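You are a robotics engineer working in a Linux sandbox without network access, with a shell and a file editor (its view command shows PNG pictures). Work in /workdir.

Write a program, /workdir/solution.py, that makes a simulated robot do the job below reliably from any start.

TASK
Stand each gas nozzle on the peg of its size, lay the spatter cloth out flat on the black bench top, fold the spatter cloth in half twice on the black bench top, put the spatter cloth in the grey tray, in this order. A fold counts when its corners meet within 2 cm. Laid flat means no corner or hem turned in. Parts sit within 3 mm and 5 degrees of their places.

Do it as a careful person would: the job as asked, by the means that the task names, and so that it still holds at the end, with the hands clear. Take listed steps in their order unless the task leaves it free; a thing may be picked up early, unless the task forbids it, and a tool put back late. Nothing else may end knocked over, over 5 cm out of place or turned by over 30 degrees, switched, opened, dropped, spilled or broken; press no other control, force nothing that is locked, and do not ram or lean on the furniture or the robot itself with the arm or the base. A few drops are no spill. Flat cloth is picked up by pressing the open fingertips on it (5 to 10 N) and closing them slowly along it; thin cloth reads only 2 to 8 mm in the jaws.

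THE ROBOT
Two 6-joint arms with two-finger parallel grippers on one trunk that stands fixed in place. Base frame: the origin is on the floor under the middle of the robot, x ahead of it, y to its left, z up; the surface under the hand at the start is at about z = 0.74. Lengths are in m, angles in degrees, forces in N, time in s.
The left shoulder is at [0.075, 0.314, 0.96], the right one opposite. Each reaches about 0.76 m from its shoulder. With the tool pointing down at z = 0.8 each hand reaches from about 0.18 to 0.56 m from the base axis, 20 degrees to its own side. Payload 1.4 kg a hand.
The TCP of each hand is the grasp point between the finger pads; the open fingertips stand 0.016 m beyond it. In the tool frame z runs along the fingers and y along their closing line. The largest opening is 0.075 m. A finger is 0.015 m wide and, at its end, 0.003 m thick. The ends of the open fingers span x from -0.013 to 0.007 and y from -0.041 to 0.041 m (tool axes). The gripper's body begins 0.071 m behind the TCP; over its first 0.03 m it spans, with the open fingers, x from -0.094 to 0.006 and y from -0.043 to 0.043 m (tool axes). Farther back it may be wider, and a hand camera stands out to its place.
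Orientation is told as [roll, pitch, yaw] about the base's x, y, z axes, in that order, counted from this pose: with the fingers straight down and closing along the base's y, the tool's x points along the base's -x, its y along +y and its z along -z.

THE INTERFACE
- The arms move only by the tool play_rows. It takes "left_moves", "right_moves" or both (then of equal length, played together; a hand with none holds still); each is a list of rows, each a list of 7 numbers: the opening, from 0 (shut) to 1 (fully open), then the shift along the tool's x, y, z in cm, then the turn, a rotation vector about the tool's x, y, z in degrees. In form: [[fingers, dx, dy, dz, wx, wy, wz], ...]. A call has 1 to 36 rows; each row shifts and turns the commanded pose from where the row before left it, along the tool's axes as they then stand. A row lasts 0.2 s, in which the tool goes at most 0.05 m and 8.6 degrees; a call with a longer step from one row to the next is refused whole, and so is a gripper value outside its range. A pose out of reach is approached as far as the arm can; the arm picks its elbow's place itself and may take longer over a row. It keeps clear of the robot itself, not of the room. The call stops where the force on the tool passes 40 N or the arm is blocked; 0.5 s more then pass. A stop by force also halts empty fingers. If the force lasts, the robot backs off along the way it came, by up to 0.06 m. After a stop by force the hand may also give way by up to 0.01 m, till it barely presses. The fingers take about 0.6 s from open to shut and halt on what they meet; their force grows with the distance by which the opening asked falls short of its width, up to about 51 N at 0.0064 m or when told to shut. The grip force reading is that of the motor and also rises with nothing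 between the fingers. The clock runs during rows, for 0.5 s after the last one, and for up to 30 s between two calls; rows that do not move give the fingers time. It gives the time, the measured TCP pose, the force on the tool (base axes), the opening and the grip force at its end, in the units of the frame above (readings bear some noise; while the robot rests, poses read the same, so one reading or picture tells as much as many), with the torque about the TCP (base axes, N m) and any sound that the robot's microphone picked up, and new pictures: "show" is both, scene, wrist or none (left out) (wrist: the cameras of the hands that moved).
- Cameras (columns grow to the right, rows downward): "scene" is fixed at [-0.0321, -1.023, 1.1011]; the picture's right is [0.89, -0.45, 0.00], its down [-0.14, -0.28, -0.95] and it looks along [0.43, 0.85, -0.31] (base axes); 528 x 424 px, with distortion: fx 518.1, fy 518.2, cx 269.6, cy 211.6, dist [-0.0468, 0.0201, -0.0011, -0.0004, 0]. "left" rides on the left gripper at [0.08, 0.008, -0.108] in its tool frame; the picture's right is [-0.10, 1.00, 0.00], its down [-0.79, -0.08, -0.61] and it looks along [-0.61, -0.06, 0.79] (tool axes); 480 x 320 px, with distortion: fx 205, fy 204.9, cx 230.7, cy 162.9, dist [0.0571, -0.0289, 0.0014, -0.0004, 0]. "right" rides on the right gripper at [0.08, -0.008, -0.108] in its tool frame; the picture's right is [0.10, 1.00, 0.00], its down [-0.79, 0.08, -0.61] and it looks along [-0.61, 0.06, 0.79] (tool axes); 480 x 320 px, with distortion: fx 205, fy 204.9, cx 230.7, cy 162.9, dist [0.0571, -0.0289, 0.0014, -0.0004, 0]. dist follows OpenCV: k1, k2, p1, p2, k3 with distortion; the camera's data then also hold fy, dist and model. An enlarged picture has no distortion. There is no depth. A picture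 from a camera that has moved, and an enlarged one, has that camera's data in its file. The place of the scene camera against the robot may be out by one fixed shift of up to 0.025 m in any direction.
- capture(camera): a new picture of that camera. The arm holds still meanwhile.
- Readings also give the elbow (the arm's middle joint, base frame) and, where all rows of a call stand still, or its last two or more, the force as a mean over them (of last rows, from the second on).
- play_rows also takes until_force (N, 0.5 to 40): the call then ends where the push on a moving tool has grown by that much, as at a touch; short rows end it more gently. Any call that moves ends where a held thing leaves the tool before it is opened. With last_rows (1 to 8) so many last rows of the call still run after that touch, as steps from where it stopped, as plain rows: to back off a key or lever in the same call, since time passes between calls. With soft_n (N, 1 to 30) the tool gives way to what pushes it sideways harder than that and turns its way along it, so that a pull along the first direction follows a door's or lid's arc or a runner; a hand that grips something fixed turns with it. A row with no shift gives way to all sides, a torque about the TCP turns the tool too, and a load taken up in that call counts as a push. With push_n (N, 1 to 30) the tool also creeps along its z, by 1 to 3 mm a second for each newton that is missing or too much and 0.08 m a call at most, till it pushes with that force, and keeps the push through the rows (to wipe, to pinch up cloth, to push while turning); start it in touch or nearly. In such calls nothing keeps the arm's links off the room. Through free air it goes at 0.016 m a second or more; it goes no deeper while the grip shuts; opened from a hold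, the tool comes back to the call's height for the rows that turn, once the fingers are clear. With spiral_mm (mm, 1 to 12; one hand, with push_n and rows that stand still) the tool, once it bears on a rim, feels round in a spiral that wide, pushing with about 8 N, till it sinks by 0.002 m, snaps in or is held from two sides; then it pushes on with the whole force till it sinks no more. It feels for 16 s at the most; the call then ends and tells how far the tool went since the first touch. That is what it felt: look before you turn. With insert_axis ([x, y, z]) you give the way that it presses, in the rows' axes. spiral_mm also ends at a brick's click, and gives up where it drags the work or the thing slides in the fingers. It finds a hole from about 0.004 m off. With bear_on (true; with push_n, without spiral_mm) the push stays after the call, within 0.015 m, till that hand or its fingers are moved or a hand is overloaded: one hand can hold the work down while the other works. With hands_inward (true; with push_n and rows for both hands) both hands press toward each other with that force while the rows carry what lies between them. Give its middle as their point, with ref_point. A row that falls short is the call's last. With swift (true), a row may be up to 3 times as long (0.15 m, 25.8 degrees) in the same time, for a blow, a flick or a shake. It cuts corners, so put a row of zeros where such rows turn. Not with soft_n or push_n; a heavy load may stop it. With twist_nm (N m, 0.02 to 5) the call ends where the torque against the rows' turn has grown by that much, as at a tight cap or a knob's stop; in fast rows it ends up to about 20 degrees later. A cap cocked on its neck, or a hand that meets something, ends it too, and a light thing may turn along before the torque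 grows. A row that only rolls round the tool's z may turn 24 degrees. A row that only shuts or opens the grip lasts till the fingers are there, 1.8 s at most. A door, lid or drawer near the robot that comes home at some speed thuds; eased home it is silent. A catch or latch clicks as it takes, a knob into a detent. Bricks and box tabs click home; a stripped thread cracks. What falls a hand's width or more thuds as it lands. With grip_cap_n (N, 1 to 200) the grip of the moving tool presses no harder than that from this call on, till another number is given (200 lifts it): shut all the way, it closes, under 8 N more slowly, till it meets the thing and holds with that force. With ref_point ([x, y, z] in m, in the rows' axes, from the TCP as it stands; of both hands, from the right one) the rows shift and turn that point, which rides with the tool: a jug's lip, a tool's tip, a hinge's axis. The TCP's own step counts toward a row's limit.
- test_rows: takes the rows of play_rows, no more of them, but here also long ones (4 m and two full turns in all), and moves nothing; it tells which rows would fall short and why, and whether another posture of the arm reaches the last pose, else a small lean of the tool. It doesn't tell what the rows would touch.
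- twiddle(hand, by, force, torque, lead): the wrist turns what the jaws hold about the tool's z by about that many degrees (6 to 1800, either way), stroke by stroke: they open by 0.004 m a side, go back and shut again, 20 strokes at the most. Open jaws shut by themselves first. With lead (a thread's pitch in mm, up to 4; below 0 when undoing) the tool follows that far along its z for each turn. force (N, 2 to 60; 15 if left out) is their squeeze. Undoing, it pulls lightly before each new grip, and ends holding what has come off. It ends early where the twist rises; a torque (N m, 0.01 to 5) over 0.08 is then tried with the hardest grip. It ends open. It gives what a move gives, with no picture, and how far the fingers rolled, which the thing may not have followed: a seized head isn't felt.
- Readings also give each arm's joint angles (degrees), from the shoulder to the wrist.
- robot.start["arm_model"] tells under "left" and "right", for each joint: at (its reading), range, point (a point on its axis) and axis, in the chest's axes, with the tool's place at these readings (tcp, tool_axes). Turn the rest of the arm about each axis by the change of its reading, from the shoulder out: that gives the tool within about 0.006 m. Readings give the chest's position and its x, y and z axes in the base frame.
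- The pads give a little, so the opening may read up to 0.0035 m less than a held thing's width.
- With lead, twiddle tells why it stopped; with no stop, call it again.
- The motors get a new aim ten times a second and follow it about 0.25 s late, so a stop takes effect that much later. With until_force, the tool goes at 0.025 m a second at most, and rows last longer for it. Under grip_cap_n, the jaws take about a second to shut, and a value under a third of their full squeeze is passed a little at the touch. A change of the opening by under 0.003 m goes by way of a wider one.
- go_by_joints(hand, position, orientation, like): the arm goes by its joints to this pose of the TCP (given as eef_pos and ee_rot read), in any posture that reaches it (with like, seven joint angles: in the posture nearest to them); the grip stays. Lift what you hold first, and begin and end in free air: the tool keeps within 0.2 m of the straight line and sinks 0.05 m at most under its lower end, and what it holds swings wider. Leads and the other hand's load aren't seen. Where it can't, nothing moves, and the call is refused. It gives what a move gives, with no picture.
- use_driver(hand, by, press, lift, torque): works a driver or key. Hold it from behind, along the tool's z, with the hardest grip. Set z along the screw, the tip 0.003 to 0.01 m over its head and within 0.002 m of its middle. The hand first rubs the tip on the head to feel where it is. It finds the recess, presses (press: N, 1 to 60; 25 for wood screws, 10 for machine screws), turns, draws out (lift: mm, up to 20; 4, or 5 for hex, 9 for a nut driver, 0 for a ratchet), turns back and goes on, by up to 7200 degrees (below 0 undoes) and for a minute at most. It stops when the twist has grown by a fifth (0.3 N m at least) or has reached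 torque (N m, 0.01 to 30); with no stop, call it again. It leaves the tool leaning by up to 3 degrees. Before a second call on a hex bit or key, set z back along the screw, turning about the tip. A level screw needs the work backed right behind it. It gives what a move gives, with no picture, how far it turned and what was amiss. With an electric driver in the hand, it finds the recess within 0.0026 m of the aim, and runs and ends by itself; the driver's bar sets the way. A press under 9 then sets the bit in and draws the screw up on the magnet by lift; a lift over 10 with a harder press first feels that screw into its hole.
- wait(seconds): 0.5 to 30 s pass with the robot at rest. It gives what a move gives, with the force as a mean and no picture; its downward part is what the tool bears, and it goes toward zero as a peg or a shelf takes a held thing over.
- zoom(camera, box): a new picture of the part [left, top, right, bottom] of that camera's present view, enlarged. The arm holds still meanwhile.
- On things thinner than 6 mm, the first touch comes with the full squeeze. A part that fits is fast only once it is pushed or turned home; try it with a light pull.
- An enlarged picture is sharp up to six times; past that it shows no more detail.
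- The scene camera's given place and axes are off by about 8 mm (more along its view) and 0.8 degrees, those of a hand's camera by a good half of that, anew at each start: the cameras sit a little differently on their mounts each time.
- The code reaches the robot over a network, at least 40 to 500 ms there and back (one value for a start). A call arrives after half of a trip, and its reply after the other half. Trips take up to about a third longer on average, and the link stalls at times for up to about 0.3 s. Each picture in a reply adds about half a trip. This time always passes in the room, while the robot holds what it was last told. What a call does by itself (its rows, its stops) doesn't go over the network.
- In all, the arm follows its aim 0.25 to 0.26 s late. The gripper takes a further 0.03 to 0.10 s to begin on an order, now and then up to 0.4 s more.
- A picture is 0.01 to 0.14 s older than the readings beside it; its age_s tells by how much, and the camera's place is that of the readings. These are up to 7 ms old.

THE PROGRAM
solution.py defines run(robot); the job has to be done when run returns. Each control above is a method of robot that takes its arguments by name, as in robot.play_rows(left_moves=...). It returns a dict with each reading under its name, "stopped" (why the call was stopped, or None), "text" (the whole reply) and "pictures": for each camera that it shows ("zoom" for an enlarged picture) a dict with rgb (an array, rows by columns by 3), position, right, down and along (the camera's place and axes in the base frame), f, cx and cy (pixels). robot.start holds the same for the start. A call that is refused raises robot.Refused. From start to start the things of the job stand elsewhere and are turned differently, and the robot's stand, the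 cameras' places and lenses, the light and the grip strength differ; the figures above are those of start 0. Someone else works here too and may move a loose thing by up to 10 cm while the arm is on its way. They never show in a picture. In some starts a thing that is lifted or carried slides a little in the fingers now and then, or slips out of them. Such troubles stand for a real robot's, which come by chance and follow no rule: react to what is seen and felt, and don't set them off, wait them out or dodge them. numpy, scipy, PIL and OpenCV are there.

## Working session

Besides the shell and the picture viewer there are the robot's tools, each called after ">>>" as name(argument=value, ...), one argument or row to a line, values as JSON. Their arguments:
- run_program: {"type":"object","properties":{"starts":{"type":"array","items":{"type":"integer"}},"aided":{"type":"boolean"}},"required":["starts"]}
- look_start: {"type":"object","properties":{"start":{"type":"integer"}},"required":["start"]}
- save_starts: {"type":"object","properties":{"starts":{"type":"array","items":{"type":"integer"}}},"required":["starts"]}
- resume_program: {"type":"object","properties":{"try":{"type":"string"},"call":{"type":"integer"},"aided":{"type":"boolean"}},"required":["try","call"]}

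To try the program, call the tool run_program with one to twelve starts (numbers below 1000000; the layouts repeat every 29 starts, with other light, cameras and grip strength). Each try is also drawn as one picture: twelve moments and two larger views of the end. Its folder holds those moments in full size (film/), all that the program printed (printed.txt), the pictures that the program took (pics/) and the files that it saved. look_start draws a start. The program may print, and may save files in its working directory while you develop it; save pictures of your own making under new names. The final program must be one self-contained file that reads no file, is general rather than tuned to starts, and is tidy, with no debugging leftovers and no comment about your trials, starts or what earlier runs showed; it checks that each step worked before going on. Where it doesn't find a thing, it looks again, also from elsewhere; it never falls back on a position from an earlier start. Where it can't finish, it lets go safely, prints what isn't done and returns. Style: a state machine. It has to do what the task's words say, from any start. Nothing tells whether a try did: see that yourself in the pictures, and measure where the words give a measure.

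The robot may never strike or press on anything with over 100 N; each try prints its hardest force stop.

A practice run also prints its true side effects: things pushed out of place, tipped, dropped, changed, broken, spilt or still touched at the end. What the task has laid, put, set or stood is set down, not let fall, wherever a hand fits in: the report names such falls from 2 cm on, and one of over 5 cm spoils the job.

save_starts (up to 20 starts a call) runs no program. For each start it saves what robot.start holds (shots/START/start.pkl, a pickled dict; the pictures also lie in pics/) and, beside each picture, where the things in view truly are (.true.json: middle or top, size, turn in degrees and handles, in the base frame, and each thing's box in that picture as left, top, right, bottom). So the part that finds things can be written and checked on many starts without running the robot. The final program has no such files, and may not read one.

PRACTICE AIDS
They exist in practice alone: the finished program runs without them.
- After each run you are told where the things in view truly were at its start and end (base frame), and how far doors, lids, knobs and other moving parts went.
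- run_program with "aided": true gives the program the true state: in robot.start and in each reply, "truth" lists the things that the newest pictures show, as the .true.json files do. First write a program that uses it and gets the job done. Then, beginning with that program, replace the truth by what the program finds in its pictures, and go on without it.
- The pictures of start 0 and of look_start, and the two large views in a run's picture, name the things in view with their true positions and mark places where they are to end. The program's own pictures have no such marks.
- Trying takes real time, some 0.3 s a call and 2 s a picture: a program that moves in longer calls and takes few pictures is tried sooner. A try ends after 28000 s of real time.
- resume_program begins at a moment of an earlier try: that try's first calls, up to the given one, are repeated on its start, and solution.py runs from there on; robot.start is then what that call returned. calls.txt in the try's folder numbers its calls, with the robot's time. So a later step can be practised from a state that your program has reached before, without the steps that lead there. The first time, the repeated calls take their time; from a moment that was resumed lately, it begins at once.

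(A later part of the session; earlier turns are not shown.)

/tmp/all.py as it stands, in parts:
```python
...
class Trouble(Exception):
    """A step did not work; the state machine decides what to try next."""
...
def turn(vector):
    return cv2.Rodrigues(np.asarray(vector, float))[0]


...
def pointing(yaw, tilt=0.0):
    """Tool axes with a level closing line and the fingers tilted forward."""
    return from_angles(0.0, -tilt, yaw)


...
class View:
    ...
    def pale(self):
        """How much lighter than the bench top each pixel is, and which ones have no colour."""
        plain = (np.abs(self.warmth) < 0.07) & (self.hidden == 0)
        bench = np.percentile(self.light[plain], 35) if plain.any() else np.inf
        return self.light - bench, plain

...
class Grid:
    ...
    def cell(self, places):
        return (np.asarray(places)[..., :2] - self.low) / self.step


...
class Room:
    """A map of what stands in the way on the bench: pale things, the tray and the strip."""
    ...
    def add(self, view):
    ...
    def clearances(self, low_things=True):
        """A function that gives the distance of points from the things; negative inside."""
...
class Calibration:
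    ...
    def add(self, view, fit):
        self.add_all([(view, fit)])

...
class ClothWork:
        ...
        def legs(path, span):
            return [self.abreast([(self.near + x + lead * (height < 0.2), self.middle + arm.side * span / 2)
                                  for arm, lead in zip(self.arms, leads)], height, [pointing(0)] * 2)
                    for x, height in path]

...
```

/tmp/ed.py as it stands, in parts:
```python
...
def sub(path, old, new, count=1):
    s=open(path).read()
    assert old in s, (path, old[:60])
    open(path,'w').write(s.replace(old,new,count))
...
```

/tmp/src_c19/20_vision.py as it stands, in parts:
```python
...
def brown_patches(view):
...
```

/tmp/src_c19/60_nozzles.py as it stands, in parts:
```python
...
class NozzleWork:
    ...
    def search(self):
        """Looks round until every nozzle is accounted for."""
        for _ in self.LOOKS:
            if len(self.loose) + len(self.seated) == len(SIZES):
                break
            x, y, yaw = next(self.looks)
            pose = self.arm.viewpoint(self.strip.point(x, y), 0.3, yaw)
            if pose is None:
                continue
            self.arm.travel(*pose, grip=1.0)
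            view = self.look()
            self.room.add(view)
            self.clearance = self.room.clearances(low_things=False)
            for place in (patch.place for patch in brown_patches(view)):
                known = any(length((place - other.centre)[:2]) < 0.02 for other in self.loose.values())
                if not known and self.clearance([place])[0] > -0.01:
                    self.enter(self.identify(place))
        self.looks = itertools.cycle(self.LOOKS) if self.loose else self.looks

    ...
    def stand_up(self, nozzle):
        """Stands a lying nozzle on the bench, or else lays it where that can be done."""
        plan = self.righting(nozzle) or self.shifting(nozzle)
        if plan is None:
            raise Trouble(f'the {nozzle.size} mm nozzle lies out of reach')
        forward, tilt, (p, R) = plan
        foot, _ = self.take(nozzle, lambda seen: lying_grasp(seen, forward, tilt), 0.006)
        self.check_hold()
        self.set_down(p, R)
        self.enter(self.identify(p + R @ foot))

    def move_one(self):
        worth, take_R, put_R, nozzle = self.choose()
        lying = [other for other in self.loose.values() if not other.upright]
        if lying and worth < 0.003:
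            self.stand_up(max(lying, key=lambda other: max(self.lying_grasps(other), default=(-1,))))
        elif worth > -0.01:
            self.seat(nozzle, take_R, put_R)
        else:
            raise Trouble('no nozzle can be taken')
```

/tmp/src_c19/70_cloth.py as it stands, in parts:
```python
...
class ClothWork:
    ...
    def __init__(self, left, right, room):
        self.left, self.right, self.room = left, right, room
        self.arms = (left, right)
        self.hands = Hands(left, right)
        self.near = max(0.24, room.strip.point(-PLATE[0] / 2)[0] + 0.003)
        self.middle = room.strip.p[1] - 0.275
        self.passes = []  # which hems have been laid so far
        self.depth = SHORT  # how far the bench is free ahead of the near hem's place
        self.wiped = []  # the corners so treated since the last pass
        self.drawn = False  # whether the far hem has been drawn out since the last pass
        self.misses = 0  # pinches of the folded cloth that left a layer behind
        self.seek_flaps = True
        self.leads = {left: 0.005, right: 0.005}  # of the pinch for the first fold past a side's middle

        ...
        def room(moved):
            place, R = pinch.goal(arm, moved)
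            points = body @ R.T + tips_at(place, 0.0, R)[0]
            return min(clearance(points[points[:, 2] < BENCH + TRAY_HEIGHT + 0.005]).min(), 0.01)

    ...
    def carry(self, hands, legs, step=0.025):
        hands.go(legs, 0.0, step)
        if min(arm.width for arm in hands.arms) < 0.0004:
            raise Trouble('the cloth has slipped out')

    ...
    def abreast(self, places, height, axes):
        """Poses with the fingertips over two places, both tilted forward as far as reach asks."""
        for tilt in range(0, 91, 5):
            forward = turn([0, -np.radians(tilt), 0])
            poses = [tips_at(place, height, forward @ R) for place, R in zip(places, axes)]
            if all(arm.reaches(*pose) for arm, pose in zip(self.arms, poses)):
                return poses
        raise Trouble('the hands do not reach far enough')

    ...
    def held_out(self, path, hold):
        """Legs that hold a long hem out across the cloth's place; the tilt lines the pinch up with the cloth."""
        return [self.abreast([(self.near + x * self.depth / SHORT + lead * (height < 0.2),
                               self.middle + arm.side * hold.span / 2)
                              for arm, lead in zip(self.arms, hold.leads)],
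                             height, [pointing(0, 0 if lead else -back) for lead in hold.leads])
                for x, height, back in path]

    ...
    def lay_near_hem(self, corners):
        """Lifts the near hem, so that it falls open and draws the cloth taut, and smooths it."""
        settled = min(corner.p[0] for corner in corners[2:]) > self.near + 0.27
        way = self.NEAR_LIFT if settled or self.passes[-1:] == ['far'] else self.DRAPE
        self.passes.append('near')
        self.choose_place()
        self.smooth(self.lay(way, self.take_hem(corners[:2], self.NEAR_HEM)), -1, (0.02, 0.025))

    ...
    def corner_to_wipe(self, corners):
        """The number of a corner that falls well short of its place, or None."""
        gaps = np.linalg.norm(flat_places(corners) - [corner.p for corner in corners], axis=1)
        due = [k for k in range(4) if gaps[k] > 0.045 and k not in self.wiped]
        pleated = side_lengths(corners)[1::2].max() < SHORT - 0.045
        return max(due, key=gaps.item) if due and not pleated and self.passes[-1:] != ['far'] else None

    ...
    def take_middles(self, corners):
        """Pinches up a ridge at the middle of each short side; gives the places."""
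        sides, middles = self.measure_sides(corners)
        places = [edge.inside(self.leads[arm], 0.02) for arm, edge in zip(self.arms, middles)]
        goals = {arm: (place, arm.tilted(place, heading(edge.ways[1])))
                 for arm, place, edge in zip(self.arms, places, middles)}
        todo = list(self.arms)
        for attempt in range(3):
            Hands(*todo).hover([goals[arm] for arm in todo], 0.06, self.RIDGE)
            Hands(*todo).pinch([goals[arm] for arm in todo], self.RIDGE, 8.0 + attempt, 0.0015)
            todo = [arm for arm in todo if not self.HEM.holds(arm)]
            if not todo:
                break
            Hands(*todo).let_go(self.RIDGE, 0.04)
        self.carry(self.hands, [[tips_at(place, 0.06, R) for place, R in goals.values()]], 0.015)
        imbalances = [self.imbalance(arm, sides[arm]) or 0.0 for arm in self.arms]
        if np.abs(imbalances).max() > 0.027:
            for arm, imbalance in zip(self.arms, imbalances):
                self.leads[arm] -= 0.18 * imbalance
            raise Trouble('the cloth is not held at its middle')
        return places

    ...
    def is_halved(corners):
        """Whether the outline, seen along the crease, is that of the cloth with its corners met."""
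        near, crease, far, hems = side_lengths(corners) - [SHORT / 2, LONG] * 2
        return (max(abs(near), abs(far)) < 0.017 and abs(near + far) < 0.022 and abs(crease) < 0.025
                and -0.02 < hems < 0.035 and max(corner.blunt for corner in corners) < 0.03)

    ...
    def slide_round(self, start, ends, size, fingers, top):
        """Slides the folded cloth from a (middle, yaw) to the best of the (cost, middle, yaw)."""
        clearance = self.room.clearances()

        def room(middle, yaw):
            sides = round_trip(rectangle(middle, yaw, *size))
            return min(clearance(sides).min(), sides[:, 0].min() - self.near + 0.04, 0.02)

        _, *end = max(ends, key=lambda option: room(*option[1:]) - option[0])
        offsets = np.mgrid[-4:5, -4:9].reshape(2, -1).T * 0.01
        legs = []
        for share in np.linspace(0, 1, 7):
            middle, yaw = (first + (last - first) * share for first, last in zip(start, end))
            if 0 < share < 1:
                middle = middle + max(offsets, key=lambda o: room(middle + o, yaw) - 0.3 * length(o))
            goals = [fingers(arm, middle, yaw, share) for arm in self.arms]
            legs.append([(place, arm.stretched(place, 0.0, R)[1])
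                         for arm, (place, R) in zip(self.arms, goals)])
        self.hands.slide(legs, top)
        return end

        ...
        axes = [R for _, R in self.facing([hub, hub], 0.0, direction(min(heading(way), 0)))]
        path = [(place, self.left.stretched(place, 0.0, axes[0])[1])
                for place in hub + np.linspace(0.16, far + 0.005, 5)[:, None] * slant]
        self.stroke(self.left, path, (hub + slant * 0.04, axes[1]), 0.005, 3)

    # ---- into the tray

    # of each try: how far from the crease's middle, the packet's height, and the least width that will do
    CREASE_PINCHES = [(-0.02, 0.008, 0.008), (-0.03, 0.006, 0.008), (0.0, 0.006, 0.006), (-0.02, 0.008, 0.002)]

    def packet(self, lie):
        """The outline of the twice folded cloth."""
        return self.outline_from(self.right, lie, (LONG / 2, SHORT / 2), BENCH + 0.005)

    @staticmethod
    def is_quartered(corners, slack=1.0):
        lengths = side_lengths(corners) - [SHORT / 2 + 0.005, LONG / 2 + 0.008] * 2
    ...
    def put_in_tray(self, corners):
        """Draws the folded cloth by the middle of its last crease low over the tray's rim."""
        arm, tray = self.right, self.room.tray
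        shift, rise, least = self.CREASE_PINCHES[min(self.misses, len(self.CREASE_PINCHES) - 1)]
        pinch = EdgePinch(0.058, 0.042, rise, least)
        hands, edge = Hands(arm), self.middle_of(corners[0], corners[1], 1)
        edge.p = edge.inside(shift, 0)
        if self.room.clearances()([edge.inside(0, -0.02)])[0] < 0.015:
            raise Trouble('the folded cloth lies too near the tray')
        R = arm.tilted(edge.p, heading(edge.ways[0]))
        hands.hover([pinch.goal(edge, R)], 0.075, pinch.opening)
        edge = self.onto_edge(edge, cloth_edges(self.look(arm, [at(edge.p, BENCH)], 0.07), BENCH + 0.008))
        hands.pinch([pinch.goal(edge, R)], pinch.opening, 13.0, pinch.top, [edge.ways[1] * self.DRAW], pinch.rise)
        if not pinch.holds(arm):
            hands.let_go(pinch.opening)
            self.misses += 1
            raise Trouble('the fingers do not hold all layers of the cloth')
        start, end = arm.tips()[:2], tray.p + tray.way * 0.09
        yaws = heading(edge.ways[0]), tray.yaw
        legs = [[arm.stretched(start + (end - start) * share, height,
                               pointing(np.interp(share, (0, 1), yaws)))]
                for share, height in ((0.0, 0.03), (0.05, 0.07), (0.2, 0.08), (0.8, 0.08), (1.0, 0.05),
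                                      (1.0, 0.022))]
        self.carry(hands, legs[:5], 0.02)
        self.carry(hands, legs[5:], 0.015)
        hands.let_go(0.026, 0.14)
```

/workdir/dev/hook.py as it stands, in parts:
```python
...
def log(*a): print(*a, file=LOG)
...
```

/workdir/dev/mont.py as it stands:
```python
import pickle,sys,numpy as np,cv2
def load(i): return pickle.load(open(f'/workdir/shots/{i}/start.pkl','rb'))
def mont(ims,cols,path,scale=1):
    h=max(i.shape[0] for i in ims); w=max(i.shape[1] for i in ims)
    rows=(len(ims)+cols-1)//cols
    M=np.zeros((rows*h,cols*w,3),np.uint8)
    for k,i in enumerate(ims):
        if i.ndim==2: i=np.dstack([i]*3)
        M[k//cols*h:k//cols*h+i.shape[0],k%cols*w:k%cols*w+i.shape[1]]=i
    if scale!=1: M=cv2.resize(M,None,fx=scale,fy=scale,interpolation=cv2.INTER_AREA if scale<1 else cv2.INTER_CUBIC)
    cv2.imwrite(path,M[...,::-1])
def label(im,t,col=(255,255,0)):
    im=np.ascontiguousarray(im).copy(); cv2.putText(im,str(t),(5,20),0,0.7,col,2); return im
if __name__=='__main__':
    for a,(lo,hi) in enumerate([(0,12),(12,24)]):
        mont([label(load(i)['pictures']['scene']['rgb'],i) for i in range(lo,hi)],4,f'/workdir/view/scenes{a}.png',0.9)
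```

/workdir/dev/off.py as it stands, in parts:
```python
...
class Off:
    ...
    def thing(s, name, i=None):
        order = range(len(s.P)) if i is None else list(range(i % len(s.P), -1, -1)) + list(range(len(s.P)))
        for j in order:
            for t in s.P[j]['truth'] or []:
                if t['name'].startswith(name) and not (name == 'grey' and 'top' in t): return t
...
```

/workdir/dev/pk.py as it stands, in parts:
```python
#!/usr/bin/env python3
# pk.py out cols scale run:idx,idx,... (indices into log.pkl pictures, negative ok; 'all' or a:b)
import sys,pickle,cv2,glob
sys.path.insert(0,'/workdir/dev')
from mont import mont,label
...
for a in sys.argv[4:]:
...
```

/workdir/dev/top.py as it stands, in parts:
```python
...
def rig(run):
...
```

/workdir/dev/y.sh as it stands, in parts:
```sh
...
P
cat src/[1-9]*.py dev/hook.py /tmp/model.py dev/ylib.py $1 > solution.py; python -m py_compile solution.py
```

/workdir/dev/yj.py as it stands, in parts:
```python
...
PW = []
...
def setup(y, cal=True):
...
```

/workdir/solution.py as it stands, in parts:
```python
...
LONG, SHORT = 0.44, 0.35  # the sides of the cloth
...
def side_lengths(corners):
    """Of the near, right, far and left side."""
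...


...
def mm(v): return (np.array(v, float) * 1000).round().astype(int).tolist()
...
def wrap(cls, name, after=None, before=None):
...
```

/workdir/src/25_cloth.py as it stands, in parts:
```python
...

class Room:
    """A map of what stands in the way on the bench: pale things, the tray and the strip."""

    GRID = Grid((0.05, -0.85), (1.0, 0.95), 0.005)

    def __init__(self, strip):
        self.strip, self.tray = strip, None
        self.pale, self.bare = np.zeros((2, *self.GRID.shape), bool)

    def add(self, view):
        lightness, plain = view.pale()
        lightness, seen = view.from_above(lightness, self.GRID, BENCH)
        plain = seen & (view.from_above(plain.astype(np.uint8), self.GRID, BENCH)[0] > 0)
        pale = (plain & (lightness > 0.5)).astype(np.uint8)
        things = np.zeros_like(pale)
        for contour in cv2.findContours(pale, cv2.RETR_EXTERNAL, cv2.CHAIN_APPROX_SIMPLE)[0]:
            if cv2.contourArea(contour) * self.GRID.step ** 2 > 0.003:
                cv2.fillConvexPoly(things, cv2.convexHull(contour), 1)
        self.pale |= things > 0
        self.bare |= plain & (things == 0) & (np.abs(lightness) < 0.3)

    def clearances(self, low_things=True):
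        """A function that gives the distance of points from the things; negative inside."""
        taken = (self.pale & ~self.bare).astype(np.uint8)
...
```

```bash
cd /workdir; cat > /tmp/e1.py <<'P'
exec(open('/tmp/ed.py').read())
c='src/70_cloth.py'
sub(c,'''both tilted forward as far as reach asks."""
        for tilt in range(0, 91, 5):''','''both tilted as far as reach asks."""
        for tilt in (*range(0, 91, 5), *range(-5, -31, -5)):''')
sub(c,'self.RIDGE, 8.0 + attempt, 0.0015)','self.RIDGE, 9.0 + attempt, 0.0015)')
sub(c,'''        if np.abs(imbalances).max() > 0.027:
''','''        self.lifts += 1
        if np.abs(np.subtract(imbalances, 0.003)).max() > 0.009 + 0.002 * self.lifts ** 1.5:
''')
sub(c,'''        self.misses = 0 ''','''        self.lifts = 0  # for the first fold
        self.misses = 0 ''')
sub(c,'''        return (max(abs(near), abs(far)) < 0.017 and abs(near + far) < 0.022 and abs(crease) < 0.025
                and -0.02 < hems < 0.035 and max(corner.blunt for corner in corners) < 0.03)''','''        return (max(abs(near), abs(far)) < 0.026 and abs(near + far) < 0.038 and abs(crease) < 0.035
                and -0.03 < hems < 0.045 and max(corner.blunt for corner in corners) < 0.04)''')
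sub(c,'CREASE_PINCHES = [(-0.02, 0.008, 0.008), (-0.03, 0.006, 0.008), (0.0, 0.006, 0.006), (-0.02, 0.008, 0.002)]',
      'CREASE_PINCHES = [(0.022, 0.008, 0.008), (0.03, 0.005, 0.008), (0.01, 0.003, 0.006), (0.022, 0.006, 0.002)]')
sub(c,'''((0.0, 0.03), (0.05, 0.07), (0.2, 0.08), (0.8, 0.08), (1.0, 0.05),
                                      (1.0, 0.022))]
        self.carry(hands, legs[:5], 0.02)
        self.carry(hands, legs[5:], 0.015)''','''((0.0, 0.03), (0.05, 0.1), (0.2, 0.118), (0.8, 0.118), (1.0, 0.05),
                                      (1.0, 0.022))]
        self.carry(hands, legs[:1], 0.02)
        self.carry(hands, legs[1:5], 0.02)
        self.carry(hands, legs[5:], 0.015)''')
n='src/60_nozzles.py'
sub(n,'''            self.room.add(view)
            self.clearance = self.room.clearances(low_things=False)
''','''            on_print = self.room.add(view)
            self.clearance = self.room.clearances(low_things=False)
''')
sub(n,'''                if not known and self.clearance([place])[0] > -0.01:''','''                if not known and not on_print(place) and self.clearance([place])[0] > -0.01:''')
sub(n,'''        if plan is None:
            raise''','''        if plan is None:
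            del self.loose[nozzle.size]
            raise''')
sub(n,'''        else:
            raise Trouble('no nozzle can be taken')''','''        else:
            self.loose.clear()
            raise Trouble('no nozzle can be taken')''')
import glob
f=[f for f in glob.glob('src/[1-9]*.py') if 'class Room' in open(f).read()][0]
sub(f,'''    def add(self, view):
        lightness, plain = view.pale()''','''    def add(self, view):
        """Takes in a picture; gives a test of whether it shows a place as well within a pale thing."""
        lightness, plain = view.pale()''')
sub(f,'''        self.bare |= plain & (things == 0) & (np.abs(lightness) < 0.3)
''','''        self.bare |= plain & (things == 0) & (np.abs(lightness) < 0.3)
        inner = cv2.erode(things, np.ones((5, 5)))
        return lambda place: map_coordinates(inner, self.GRID.cell([place]).T, order=0)[0] > 0
''')
P
python /tmp/e1.py; cat src/[1-9]*.py > /tmp/all.py; head -5 dev/lib.py
cat > /tmp/t.py <<'P'
exec(open('/workdir/dev/top.py').read().split("if __name__")[0])
for run in sorted(glob.glob('/workdir/runs/089_*')):
    run=run.split('/')[-1]; P,view,arms,strip=rig(run); room=Room(strip); out=[]
    N=np.array([t['centre'] for t in P[0]['truth'] if 'gas nozzle' in t['name']])
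    for p in P:
        if p['cam']=='left' and p['box'] is None and p['state']['left_gripper_width']>.07 and 22<p['n']<360:
            v=view(p); on=room.add(v); T=np.array([t['centre'] for t in (p['truth'] or []) if 'gas nozzle' in t['name']]+[[9,9,9]])
            for q in brown_patches(v):
                real=np.linalg.norm((T-q.place)[:,:2],axis=1).min()<.03
                out.append((bool(real),bool(on(q.place))))
    print(run,collections.Counter(out))
P,view,arms,strip=rig('089_start56')
class W(ClothWork):
    def __init__(s): s.arms=(arms['left'],arms['right'])
w=W()
for share,rise in w.LAYING:
    tilt = turn([0, -np.radians(25 * share), 0])
    r=w.abreast([np.array([.28,-.125])+[.2445*(1-share),a.side*.2] for a in w.arms],.012+.14*rise,[tilt@pointing(-90*a.side) for a in w.arms]); print(share,np.degrees(np.arcsin(r[0][1][0,2])).round())
P
python /tmp/t.py; cat runs/089_start33/printed.txt
```

```text
import glob, pickle, sys, os
sys.path.insert(0,'/workdir/dev')
for f in sorted(glob.glob('/workdir/src/*.py')): exec(compile(open(f).read(), f, 'exec'))
from mont import load, mont, label
np.set_printoptions(precision=4, suppress=True, linewidth=200)
089_start29 Counter({(True, False): 6, (False, True): 2})
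089_start31 Counter({(True, False): 10, (False, True): 2, (False, False): 1})
089_start33 Counter({(True, False): 3, (False, False): 3, (False, True): 1})
089_start35 Counter({(True, False): 31, (False, True): 14})
089_start37 Counter({(True, False): 6, (False, True): 3})
089_start40 Counter({(True, False): 16, (False, True): 12})
089_start41 Counter({(True, False): 20, (False, True): 10})
089_start47 Counter({(True, False): 18, (False, True): 4})
089_start49 Counter({(True, False): 21, (False, True): 21, (False, False): 12})
089_start52 Counter({(True, False): 24, (False, True): 8})
089_start54 Counter({(True, False): 28, (False, True): 26, (False, False): 10})
089_start56 Counter({(True, False): 7, (False, True): 4})
0.12 8.0
0.32 8.0
0.56 14.0
0.8 20.0
1.0 20.0
#310 noz t403
#381 s L[-96,-83,-4,-102] s[409,281,446,269]b55 1.6 0.0 2.3
#419 n L[-67,-43,1,-118] s[410,321,449,248]b2 3.5/6.2
#436 n0 L[-91,-37,1,-96] s[398,325,452,265]b61
#453 n01 L[-77,-24,-1,-95] s[418,341,450,265]b70
#480 n013 L[-74,-12,-21,-88] s[359,450,422,339]b135
spread_out: the hands do not get to their places
#529 s013 L[-320,-46,-195,-50] s[235,313,247,223]b84 2.0 2.3
#554 s L[-176,-170,-66,-111] s[301,131,311,220]b106 3.9/2.0
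Not done: lay the cloth flat; fold the cloth once; fold the cloth twice; put the cloth in the tray
real 1270
```

```bash
cd /workdir; python - <<'P'
import pickle
P=pickle.load(open('runs/089_start33/log.pkl','rb'))
print([(p['n'],p['cam'][0],'z' if p['box'] else '') for p in P if 310<p['n']<425])
P
python dev/ov.py a 7 089_start33=319,380,418,435,452,479,528 2>&1 | tail -3; sed -n 1,30p dev/ov.py
```

```text
[(313, 'r', ''), (318, 'l', ''), (320, 'l', ''), (321, 's', ''), (324, 'l', 'z'), (331, 'r', ''), (333, 'r', ''), (337, 'r', 'z'), (355, 'r', 'z'), (377, 'r', ''), (380, 'l', ''), (381, 's', ''), (383, 'l', 'z'), (384, 'r', 'z'), (400, 'l', 'z'), (401, 'r', 'z'), (412, 'l', ''), (414, 'l', ''), (416, 'l', ''), (418, 'l', ''), (419, 's', '')]
    if lim and n>=int(lim): break
                  ~~~^^^^^
ValueError: invalid literal for int() with base 10: '319,380,418,435,452,479,528'
# ov.py out cols run... : the overviews of check_flat with true corners
import sys; args=sys.argv[1:]; sys.argv=['x']; __name__='t'
exec(open('/workdir/dev/top.py').read())
ims=[]
for a in args[2:]:
    run,_,lim=a.partition('='); P,view,arms,strip=rig(run); n=0
    for i,p in enumerate(P):
        if p['cam']=='left' and p['box'] is None and p['state']['left_eef_pos'][2]>.97 and p['n']>3 and P[i-1]['cam']!='left' or (p['cam']=='left' and p['box'] is None and p['state']['left_eef_pos'][2]>.97 and p['n']>3 and P[i-1]['state']['left_eef_pos'][2]<.96):
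            v=view(p); K=truth(P,p['n']); y0=strip.p[1]-.62
            g=Grid((.14,y0),(.74,y0+.66),.0024); im,seen=v.from_above(v.rgb,g,.742); im=im.copy(); im[~seen]//=4
            for j,q in enumerate(K): cv2.circle(im,tuple(g.cell(q[None,:2])[0][::-1].round().astype(int).tolist()),3,[(255,0,0),(0,255,0),(0,255,255),(255,0,255)][j],-1)
            ims.append(label(np.ascontiguousarray(im[::-1,::-1]),f"{run.split('start')[-1]} #{p['n']}")); n+=1
            if lim and n>=int(lim): break
mont(ims,int(args[1]),f'/workdir/view/{args[0]}.png',1)
```

```bash
cd /workdir; python dev/pk.py a 4 0.68 '089_start33=#320,324,331,333,337,355,380,383,384,400,401,418'; sed -n '/^#321 /,/^#376 /p' runs/089_start33/log.txt | grep -E "pinch|stopped|play_rows" | cut -c1-210 | sed -n '1,60p' | awk 'NR%2==0 || /pinch/' | head -34
```

```text
#323 t=411.6 play_rows {'left_moves': 8} | l [0.3119, 0.0037, 0.8369] [-0.9, -4.4, -40.0] F[-0.7, 1.9, 0.4] w0.0445 0.1 {'stops so far': '1, the hardest at 40 N'}
#326 t=415.4 play_rows {'left_moves': 2} | l [0.3105, 0.026, 0.7741] [-1.2, -4.5, -34.6] F[0.1, -0.7, 0.9] w0.0445 0.0 {'stops so far': '1, the hardest at 40 N'}
#328 t=419.8 play_rows {'left_moves': 12} | l [0.3087, 0.0269, 0.7617] [-1.5, -3.6, -34.5] F[0.1, -0.7, 5.2] w0.0445 0.0 {'stops so far': '1, the hardest at 40 N'}
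#330 t=425.0 play_rows {'left_moves': 3} | l [0.3085, 0.028, 0.7626] [-1.4, -3.2, -34.4] F[0.6, 0.4, 3.0] w0.0016 51.4 {'stops so far': '1, the hardest at 40 N'}
#330 pinch [('l', 1.6)]
#332 t=427.4 play_rows {'left_moves': 5} | l [0.323, 0.0565, 0.7977] [-0.8, -2.6, -34.1] F[0.4, -0.5, 0.0] w0.0016 51.2 {'stops so far': '1, the hardest at 40 N'}
#335 t=432.5 play_rows {'right_moves': 7} | r [0.2236, -0.1368, 0.8268] [-1.6, 0.6, 6.1] F[1.6, 1.1, -0.6] w0.0449 0.0 {'stops so far': '1, the hardest at 40 N'}
#338 t=438.7 play_rows {'right_moves': 9} | r [0.2285, -0.1313, 0.7991] [-1.0, -0.9, 7.2] F[0.8, 1.6, -0.1] w0.0449 0.2 {'stops so far': '1, the hardest at 40 N'}
#340 t=441.2 play_rows {'right_moves': 1} | r [0.2254, -0.1341, 0.7682] [-0.8, -0.1, 6.2] F[0.7, 0.4, 0.6] w0.0449 0.0 {'stops so far': '1, the hardest at 40 N'}
#342 t=445.5 play_rows {'right_moves': 3} | r [0.2243, -0.1346, 0.7558] [-1.2, 0.1, 5.9] F[-0.5, 0.2, 0.9] w0.0449 0.1 {'right hand out of reach, approached as far as the arm can': "row 1 (row 1: the arm would 
#344 t=448.5 play_rows {'right_moves': 3} | r [0.2244, -0.1344, 0.7557] [-1.1, 0.1, 5.9] F[-0.6, -0.2, 1.6] w0.0449 0.0 {'stops so far': '1, the hardest at 40 N'}
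#346 t=451.1 play_rows {'right_moves': 3} | r [0.2244, -0.1344, 0.7557] [-1.1, 0.1, 5.9] F[0.2, -0.7, 1.9] w0.0449 0.1 {'stops so far': '1, the hardest at 40 N'}
#348 t=453.7 play_rows {'right_moves': 3} | r [0.2244, -0.1344, 0.7556] [-1.1, 0.1, 5.9] F[0.3, -0.1, 1.7] w0.0449 0.1 {'stops so far': '1, the hardest at 40 N'}
#350 t=460.0 play_rows {'right_moves': 3} | r [0.2208, -0.1352, 0.7572] [-1.0, 1.1, 5.7] F[0.2, 0.5, -1.0] w0.0 39.1 {'stops so far': '1, the hardest at 40 N'}
#350 pinch [('r', 0.0)]
#351 t=462.1 play_rows {'right_moves': 5} | r [0.2219, -0.134, 0.7586] [-0.8, 1.1, 5.7] F[0.3, -0.1, -0.8] w0.0449 0.1 {'stops so far': '1, the hardest at 40 N'}
#353 t=465.5 play_rows {'right_moves': 2} | r [0.2279, -0.1347, 0.8288] [-1.0, 0.8, 6.3] F[0.6, 1.1, -0.2] w0.0449 0.0 {'stops so far': '1, the hardest at 40 N'}
#356 t=471.7 play_rows {'right_moves': 9} | r [0.2293, -0.1314, 0.8002] [-0.8, -1.0, 7.4] F[1.1, 0.8, 0.8] w0.0449 0.2 {'stops so far': '1, the hardest at 40 N'}
#358 t=474.3 play_rows {'right_moves': 1} | r [0.2243, -0.1351, 0.7673] [-1.2, 0.1, 5.7] F[-0.6, 0.9, 0.5] w0.0449 0.0 {'stops so far': '1, the hardest at 40 N'}
#360 t=478.9 play_rows {'right_moves': 3} | r [0.2262, -0.1341, 0.7561] [-0.9, -0.1, 6.1] F[-0.5, 0.4, 0.8] w0.0449 0.2 {'right hand out of reach, approached as far as the arm can': "row 2 (row 2: the arm would
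#362 t=481.1 play_rows {'right_moves': 3} | r [0.2261, -0.1341, 0.7561] [-0.9, -0.1, 6.1] F[-0.6, -0.3, 1.4] w0.0449 0.0 {'right hand out of reach, approached as far as the arm can': "row 1 (row 1: the arm woul
#364 t=483.6 play_rows {'right_moves': 3} | r [0.2261, -0.1342, 0.756] [-1.0, -0.1, 6.1] F[-1.0, -0.4, 0.1] w0.0449 0.1 {'right hand out of reach, approached as far as the arm can': "row 2 (row 2: the arm would
#366 t=486.2 play_rows {'right_moves': 3} | r [0.226, -0.1342, 0.756] [-1.0, -0.1, 6.1] F[-1.0, 0.2, 0.8] w0.0449 0.1 {'right hand out of reach, approached as far as the arm can': "row 2 (row 2: the arm would m
#368 t=492.6 play_rows {'right_moves': 3} | r [0.2215, -0.1344, 0.7592] [-0.8, 1.3, 6.2] F[0.2, -0.5, -1.5] w0.0023 50.7 {'stops so far': '1, the hardest at 40 N'}
#368 pinch [('r', 2.3)]
#369 t=494.9 play_rows {'right_moves': 7} | r [0.2781, -0.1373, 0.8608] [-0.7, 1.2, 6.2] F[-0.4, 0.3, -0.4] w0.0023 51.4 {'stops so far': '1, the hardest at 40 N'}
#371 t=501.6 play_rows {'left_moves': 20, 'right_moves': 20} | l [0.5463, 0.2003, 1.0774] [-2.9, -39.2, 3.8] F[-3.7, -0.3, -0.9] w0.0016 51.0 | r [0.5383, -0.1561, 1.0834] [-3.2, -40.7, 2.1] F[1.0, 0.3, 1.0] w0
#373 t=508.2 play_rows {'left_moves': 4, 'right_moves': 4} | l [0.3257, 0.1889, 0.7695] [-1.8, -4.3, 2.0] F[-1.1, 1.1, 1.2] w0.0016 50.7 | r [0.2722, -0.1347, 0.7662] [-1.1, -5.4, 2.2] F[0.6, -0.9, 0.5] w0.0023
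#375 t=517.0 play_rows {'left_moves': 5, 'right_moves': 5} | l [0.3243, 0.1895, 0.8338] [-1.6, -4.0, 2.3] F[-0.3, -0.2, -1.6] w0.0449 0.0 | r [0.2764, -0.1359, 0.8306] [-1.6, -5.0, 1.9] F[-0.1, 0.8, -0.8] w0.04
```

View /workdir/view/a.png

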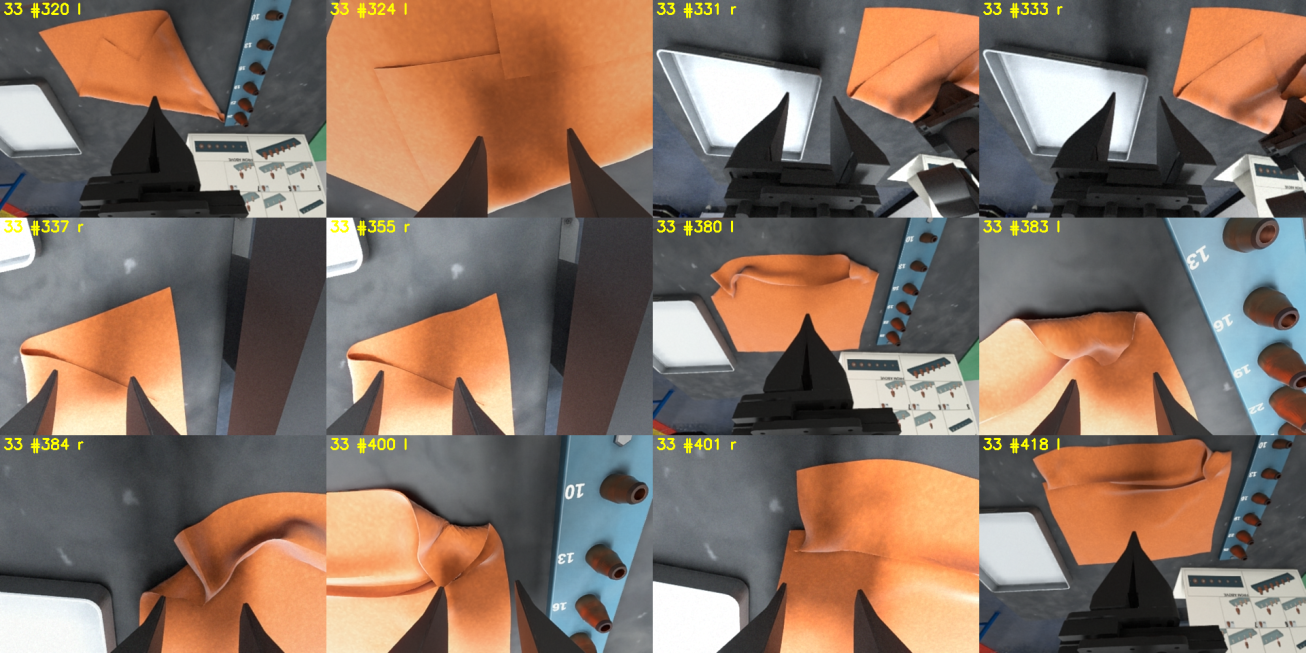

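```bash
cd /workdir; grep -E "corners \[" runs/089_start33/log.txt | head -3; sed -n '/^#369 /,/^#376 /p' runs/089_start33/log.txt | cut -c1-230; python - <<'P'
import pickle
P=pickle.load(open('runs/089_start33/log.pkl','rb'))
for t in P[-1]['truth']+P[0]['truth']:
    if any(s in t['name'] for s in('leaflet','bench','strip')): print(t)
P
for k in 29 31 35 37 40 41 47 49 52 56; do echo $k $(grep -E "corners \[" runs/089_start$k/log.txt | sed -n 2p) $(grep -m1 " s L" runs/089_start$k/printed.txt); done; python dev/ov.py a 5 089_start33=5
```

```text
   corners [[305, 20, 744], [203, -169, 741], [228, -38, 742], [514, 265, 765]]
   corners [[324, 177, 742], [265, -162, 745], [526, -217, 741], [569, 217, 741]]
   corners [[289, 185, 767], [208, -179, 741], [514, -197, 741], [513, 244, 741]]
#369 t=494.9 play_rows {'right_moves': 7} | r [0.2781, -0.1373, 0.8608] [-0.7, 1.2, 6.2] F[-0.4, 0.3, -0.4] w0.0023 51.4 {'stops so far': '1, the hardest at 40 N'}
#370 t=496.6 play_rows {'left_moves': 4, 'right_moves': 4} | l [0.3443, 0.2015, 0.8608] [-1.5, -4.4, 1.7] F[-1.1, -0.5, 0.2] w0.0016 50.3 | r [0.2956, -0.1449, 0.8594] [-1.4, -4.5, 3.2] F[0.6, 0.1, 0.0] w0.0023 50.8 {'stops so far
#371 t=501.6 play_rows {'left_moves': 20, 'right_moves': 20} | l [0.5463, 0.2003, 1.0774] [-2.9, -39.2, 3.8] F[-3.7, -0.3, -0.9] w0.0016 51.0 | r [0.5383, -0.1561, 1.0834] [-3.2, -40.7, 2.1] F[1.0, 0.3, 1.0] w0.0023 51.0 {'stops s
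#372 t=506.5 play_rows {'left_moves': 20, 'right_moves': 20} | l [0.3077, 0.2007, 0.7883] [-1.0, -2.5, 2.3] F[0.9, -0.5, -1.4] w0.0016 51.2 | r [0.2579, -0.1458, 0.7871] [-0.9, 4.0, 2.5] F[2.0, 0.9, -0.5] w0.0023 51.1 {'stops so f
#373 t=508.2 play_rows {'left_moves': 4, 'right_moves': 4} | l [0.3257, 0.1889, 0.7695] [-1.8, -4.3, 2.0] F[-1.1, 1.1, 1.2] w0.0016 50.7 | r [0.2722, -0.1347, 0.7662] [-1.1, -5.4, 2.2] F[0.6, -0.9, 0.5] w0.0023 51.0 {'stops so far
#374 t=515.1 play_rows {'left_moves': 5, 'right_moves': 5} | l [0.3284, 0.1875, 0.7693] [-2.0, -4.9, 2.4] F[-0.1, 0.0, 0.6] w0.0449 0.1 | r [0.2722, -0.1345, 0.766] [-1.2, -5.5, 1.9] F[0.5, 0.5, 0.2] w0.0449 0.1 {'stops so far': '
#375 t=517.0 play_rows {'left_moves': 5, 'right_moves': 5} | l [0.3243, 0.1895, 0.8338] [-1.6, -4.0, 2.3] F[-0.3, -0.2, -1.6] w0.0449 0.0 | r [0.2764, -0.1359, 0.8306] [-1.6, -5.0, 1.9] F[-0.1, 0.8, -0.8] w0.0449 0.0 {'stops so fa
#376 t=520.5 play_rows {'right_moves': 13} | r [0.3321, -0.2538, 1.0135] [2.7, -4.2, -77.0] F[1.3, 0.2, 0.5] w0.0 39.3 {'stops so far': '1, the hardest at 40 N'}
{'name': 'black bench top', 'top': [0.5, 0.02, 0.74], 'size': [1.18, 0.68], 'yaw': -90.0}
{'name': 'black bench top', 'top': [0.5, 0.02, 0.74], 'size': [1.18, 0.68], 'yaw': -90.0}
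29 corners [[261, 173, 741], [277, -249, 741], [620, -254, 741], [613, 186, 741]] #312 s L[-18,-7,0,2] s[418,353,445,353]b8 2.2 2.6
31 corners [[215, 182, 744], [240, -237, 741], [557, -257, 741], [567, 181, 741]] #377 s L[-20,-32,-2,2] s[402,323,440,353]b7 1.8 2.4
35 corners [[282, 230, 741], [298, -193, 741], [642, -196, 741], [630, 243, 741]] #637 s L[-17,-6,-1,-2] s[426,343,439,346]b5 2.3 2.4
37 corners [[271, 289, 741], [286, -136, 741], [632, -135, 748], [620, 304, 741]] #338 s L[-15,-4,-1,-1] s[420,351,446,353]b9 2.2 2.6
40 corners [[262, 138, 741], [280, -290, 741], [612, -299, 741], [614, 140, 741]] #314 s L[-12,-18,-1,2] s[421,341,444,349]b6 2.1 2.4
41 corners [[355, 110, 753], [282, -293, 741], [626, -305, 747], [613, 130, 741]] #375 s L[-30,-6,-5,-91] s[409,349,450,299]b20 2.5 2.7
47 corners [[220, 171, 741], [235, -249, 741], [582, -257, 741], [570, 181, 741]] #362 s L[-20,-3,-2,0] s[423,348,445,345]b6 2.2 2.5
49 corners [[222, 164, 741], [228, -256, 741], [575, -272, 741], [572, 167, 741]] #369 s L[-20,-3,-1,0] s[416,347,441,353]b10 1.9 2.5
52 corners [[314, 289, 745], [290, -138, 741], [634, -152, 761], [657, 270, 741]] #365 s L[-12,-6,-17,-6] s[425,358,434,342]b32 2.1 2.4
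56 corners [[226, 87, 741], [235, -332, 741], [580, -340, 745], [575, 96, 741]] #498 s L[-21,-5,-4,-1] s[418,352,441,346]b5 2.2 2.4
```

View /workdir/view/a.png

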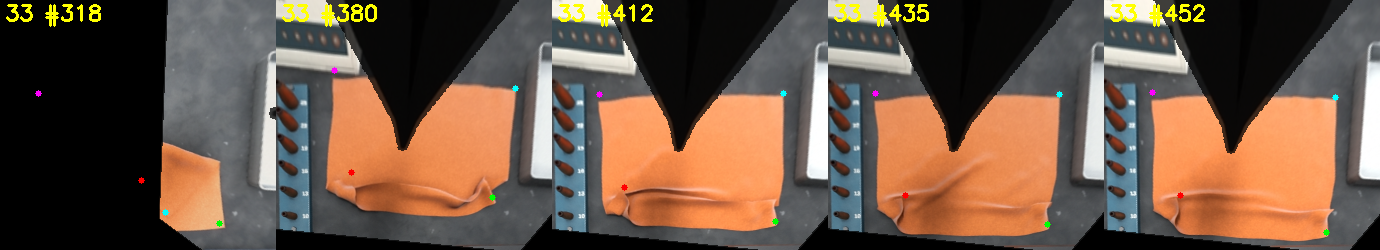

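```bash
cd /workdir; cat > /tmp/e2.py <<'P'
exec(open('/tmp/ed.py').read())
c='src/70_cloth.py'
sub(c,'''        return [self.abreast([(self.near + x * self.depth / SHORT + lead * (height < 0.2),
                               self.middle + arm.side * hold.span / 2)
                              for arm, lead in zip(self.arms, hold.leads)],
                             height, [pointing(0, 0 if lead else -back) for lead in hold.leads])
                for x, height, back in path]''','''        legs = []
        for ahead, height, back in path:
            x = self.near + ahead * (self.depth / SHORT if height < 0.1 else 1.0)
            places = [(x + lead * (height < 0.2), self.middle + arm.side * hold.span / 2)
                      for arm, lead in zip(self.arms, hold.leads)]
            legs.append(self.abreast(places, height, [pointing(0, 0 if lead else -back) for lead in hold.leads]))
        return legs''')
sub(c,'> self.near + 0.27\n','> self.near + 0.29\n')
sub(c,'pleated = side_lengths(corners)[1::2].max() < SHORT - 0.045','pleated = side_lengths(corners)[1::2].max() < SHORT - 0.025')
P
python /tmp/e2.py; cat > dev/y30.py <<'P'
exec(open('/workdir/dev/yj.py').read())
def go(y):
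    J = setup(y, False)
    wrap(ClothWork, 'imbalance', lambda w, r, *a: PW.append(f'i{None if r is None else mm(r)}'))
    J.rules[J.spread_out] = (3, J.check_flat); J.rules[J.check_flat] = (11, J.check_flat)
    J.rules[J.fold_first] = (4, J.check_flat); J.rules[J.unfold] = (1, J.check_flat); J.rules[J.wipe] = (5, J.check_quartered)
    J.run(J.survey)
P
dev/y.sh dev/y30.py; python dev/lint.py solution.py | tail -5
```

```text
name PW 2833
attr L 2809
attr L 2809
global setup go
global PW lambda
```

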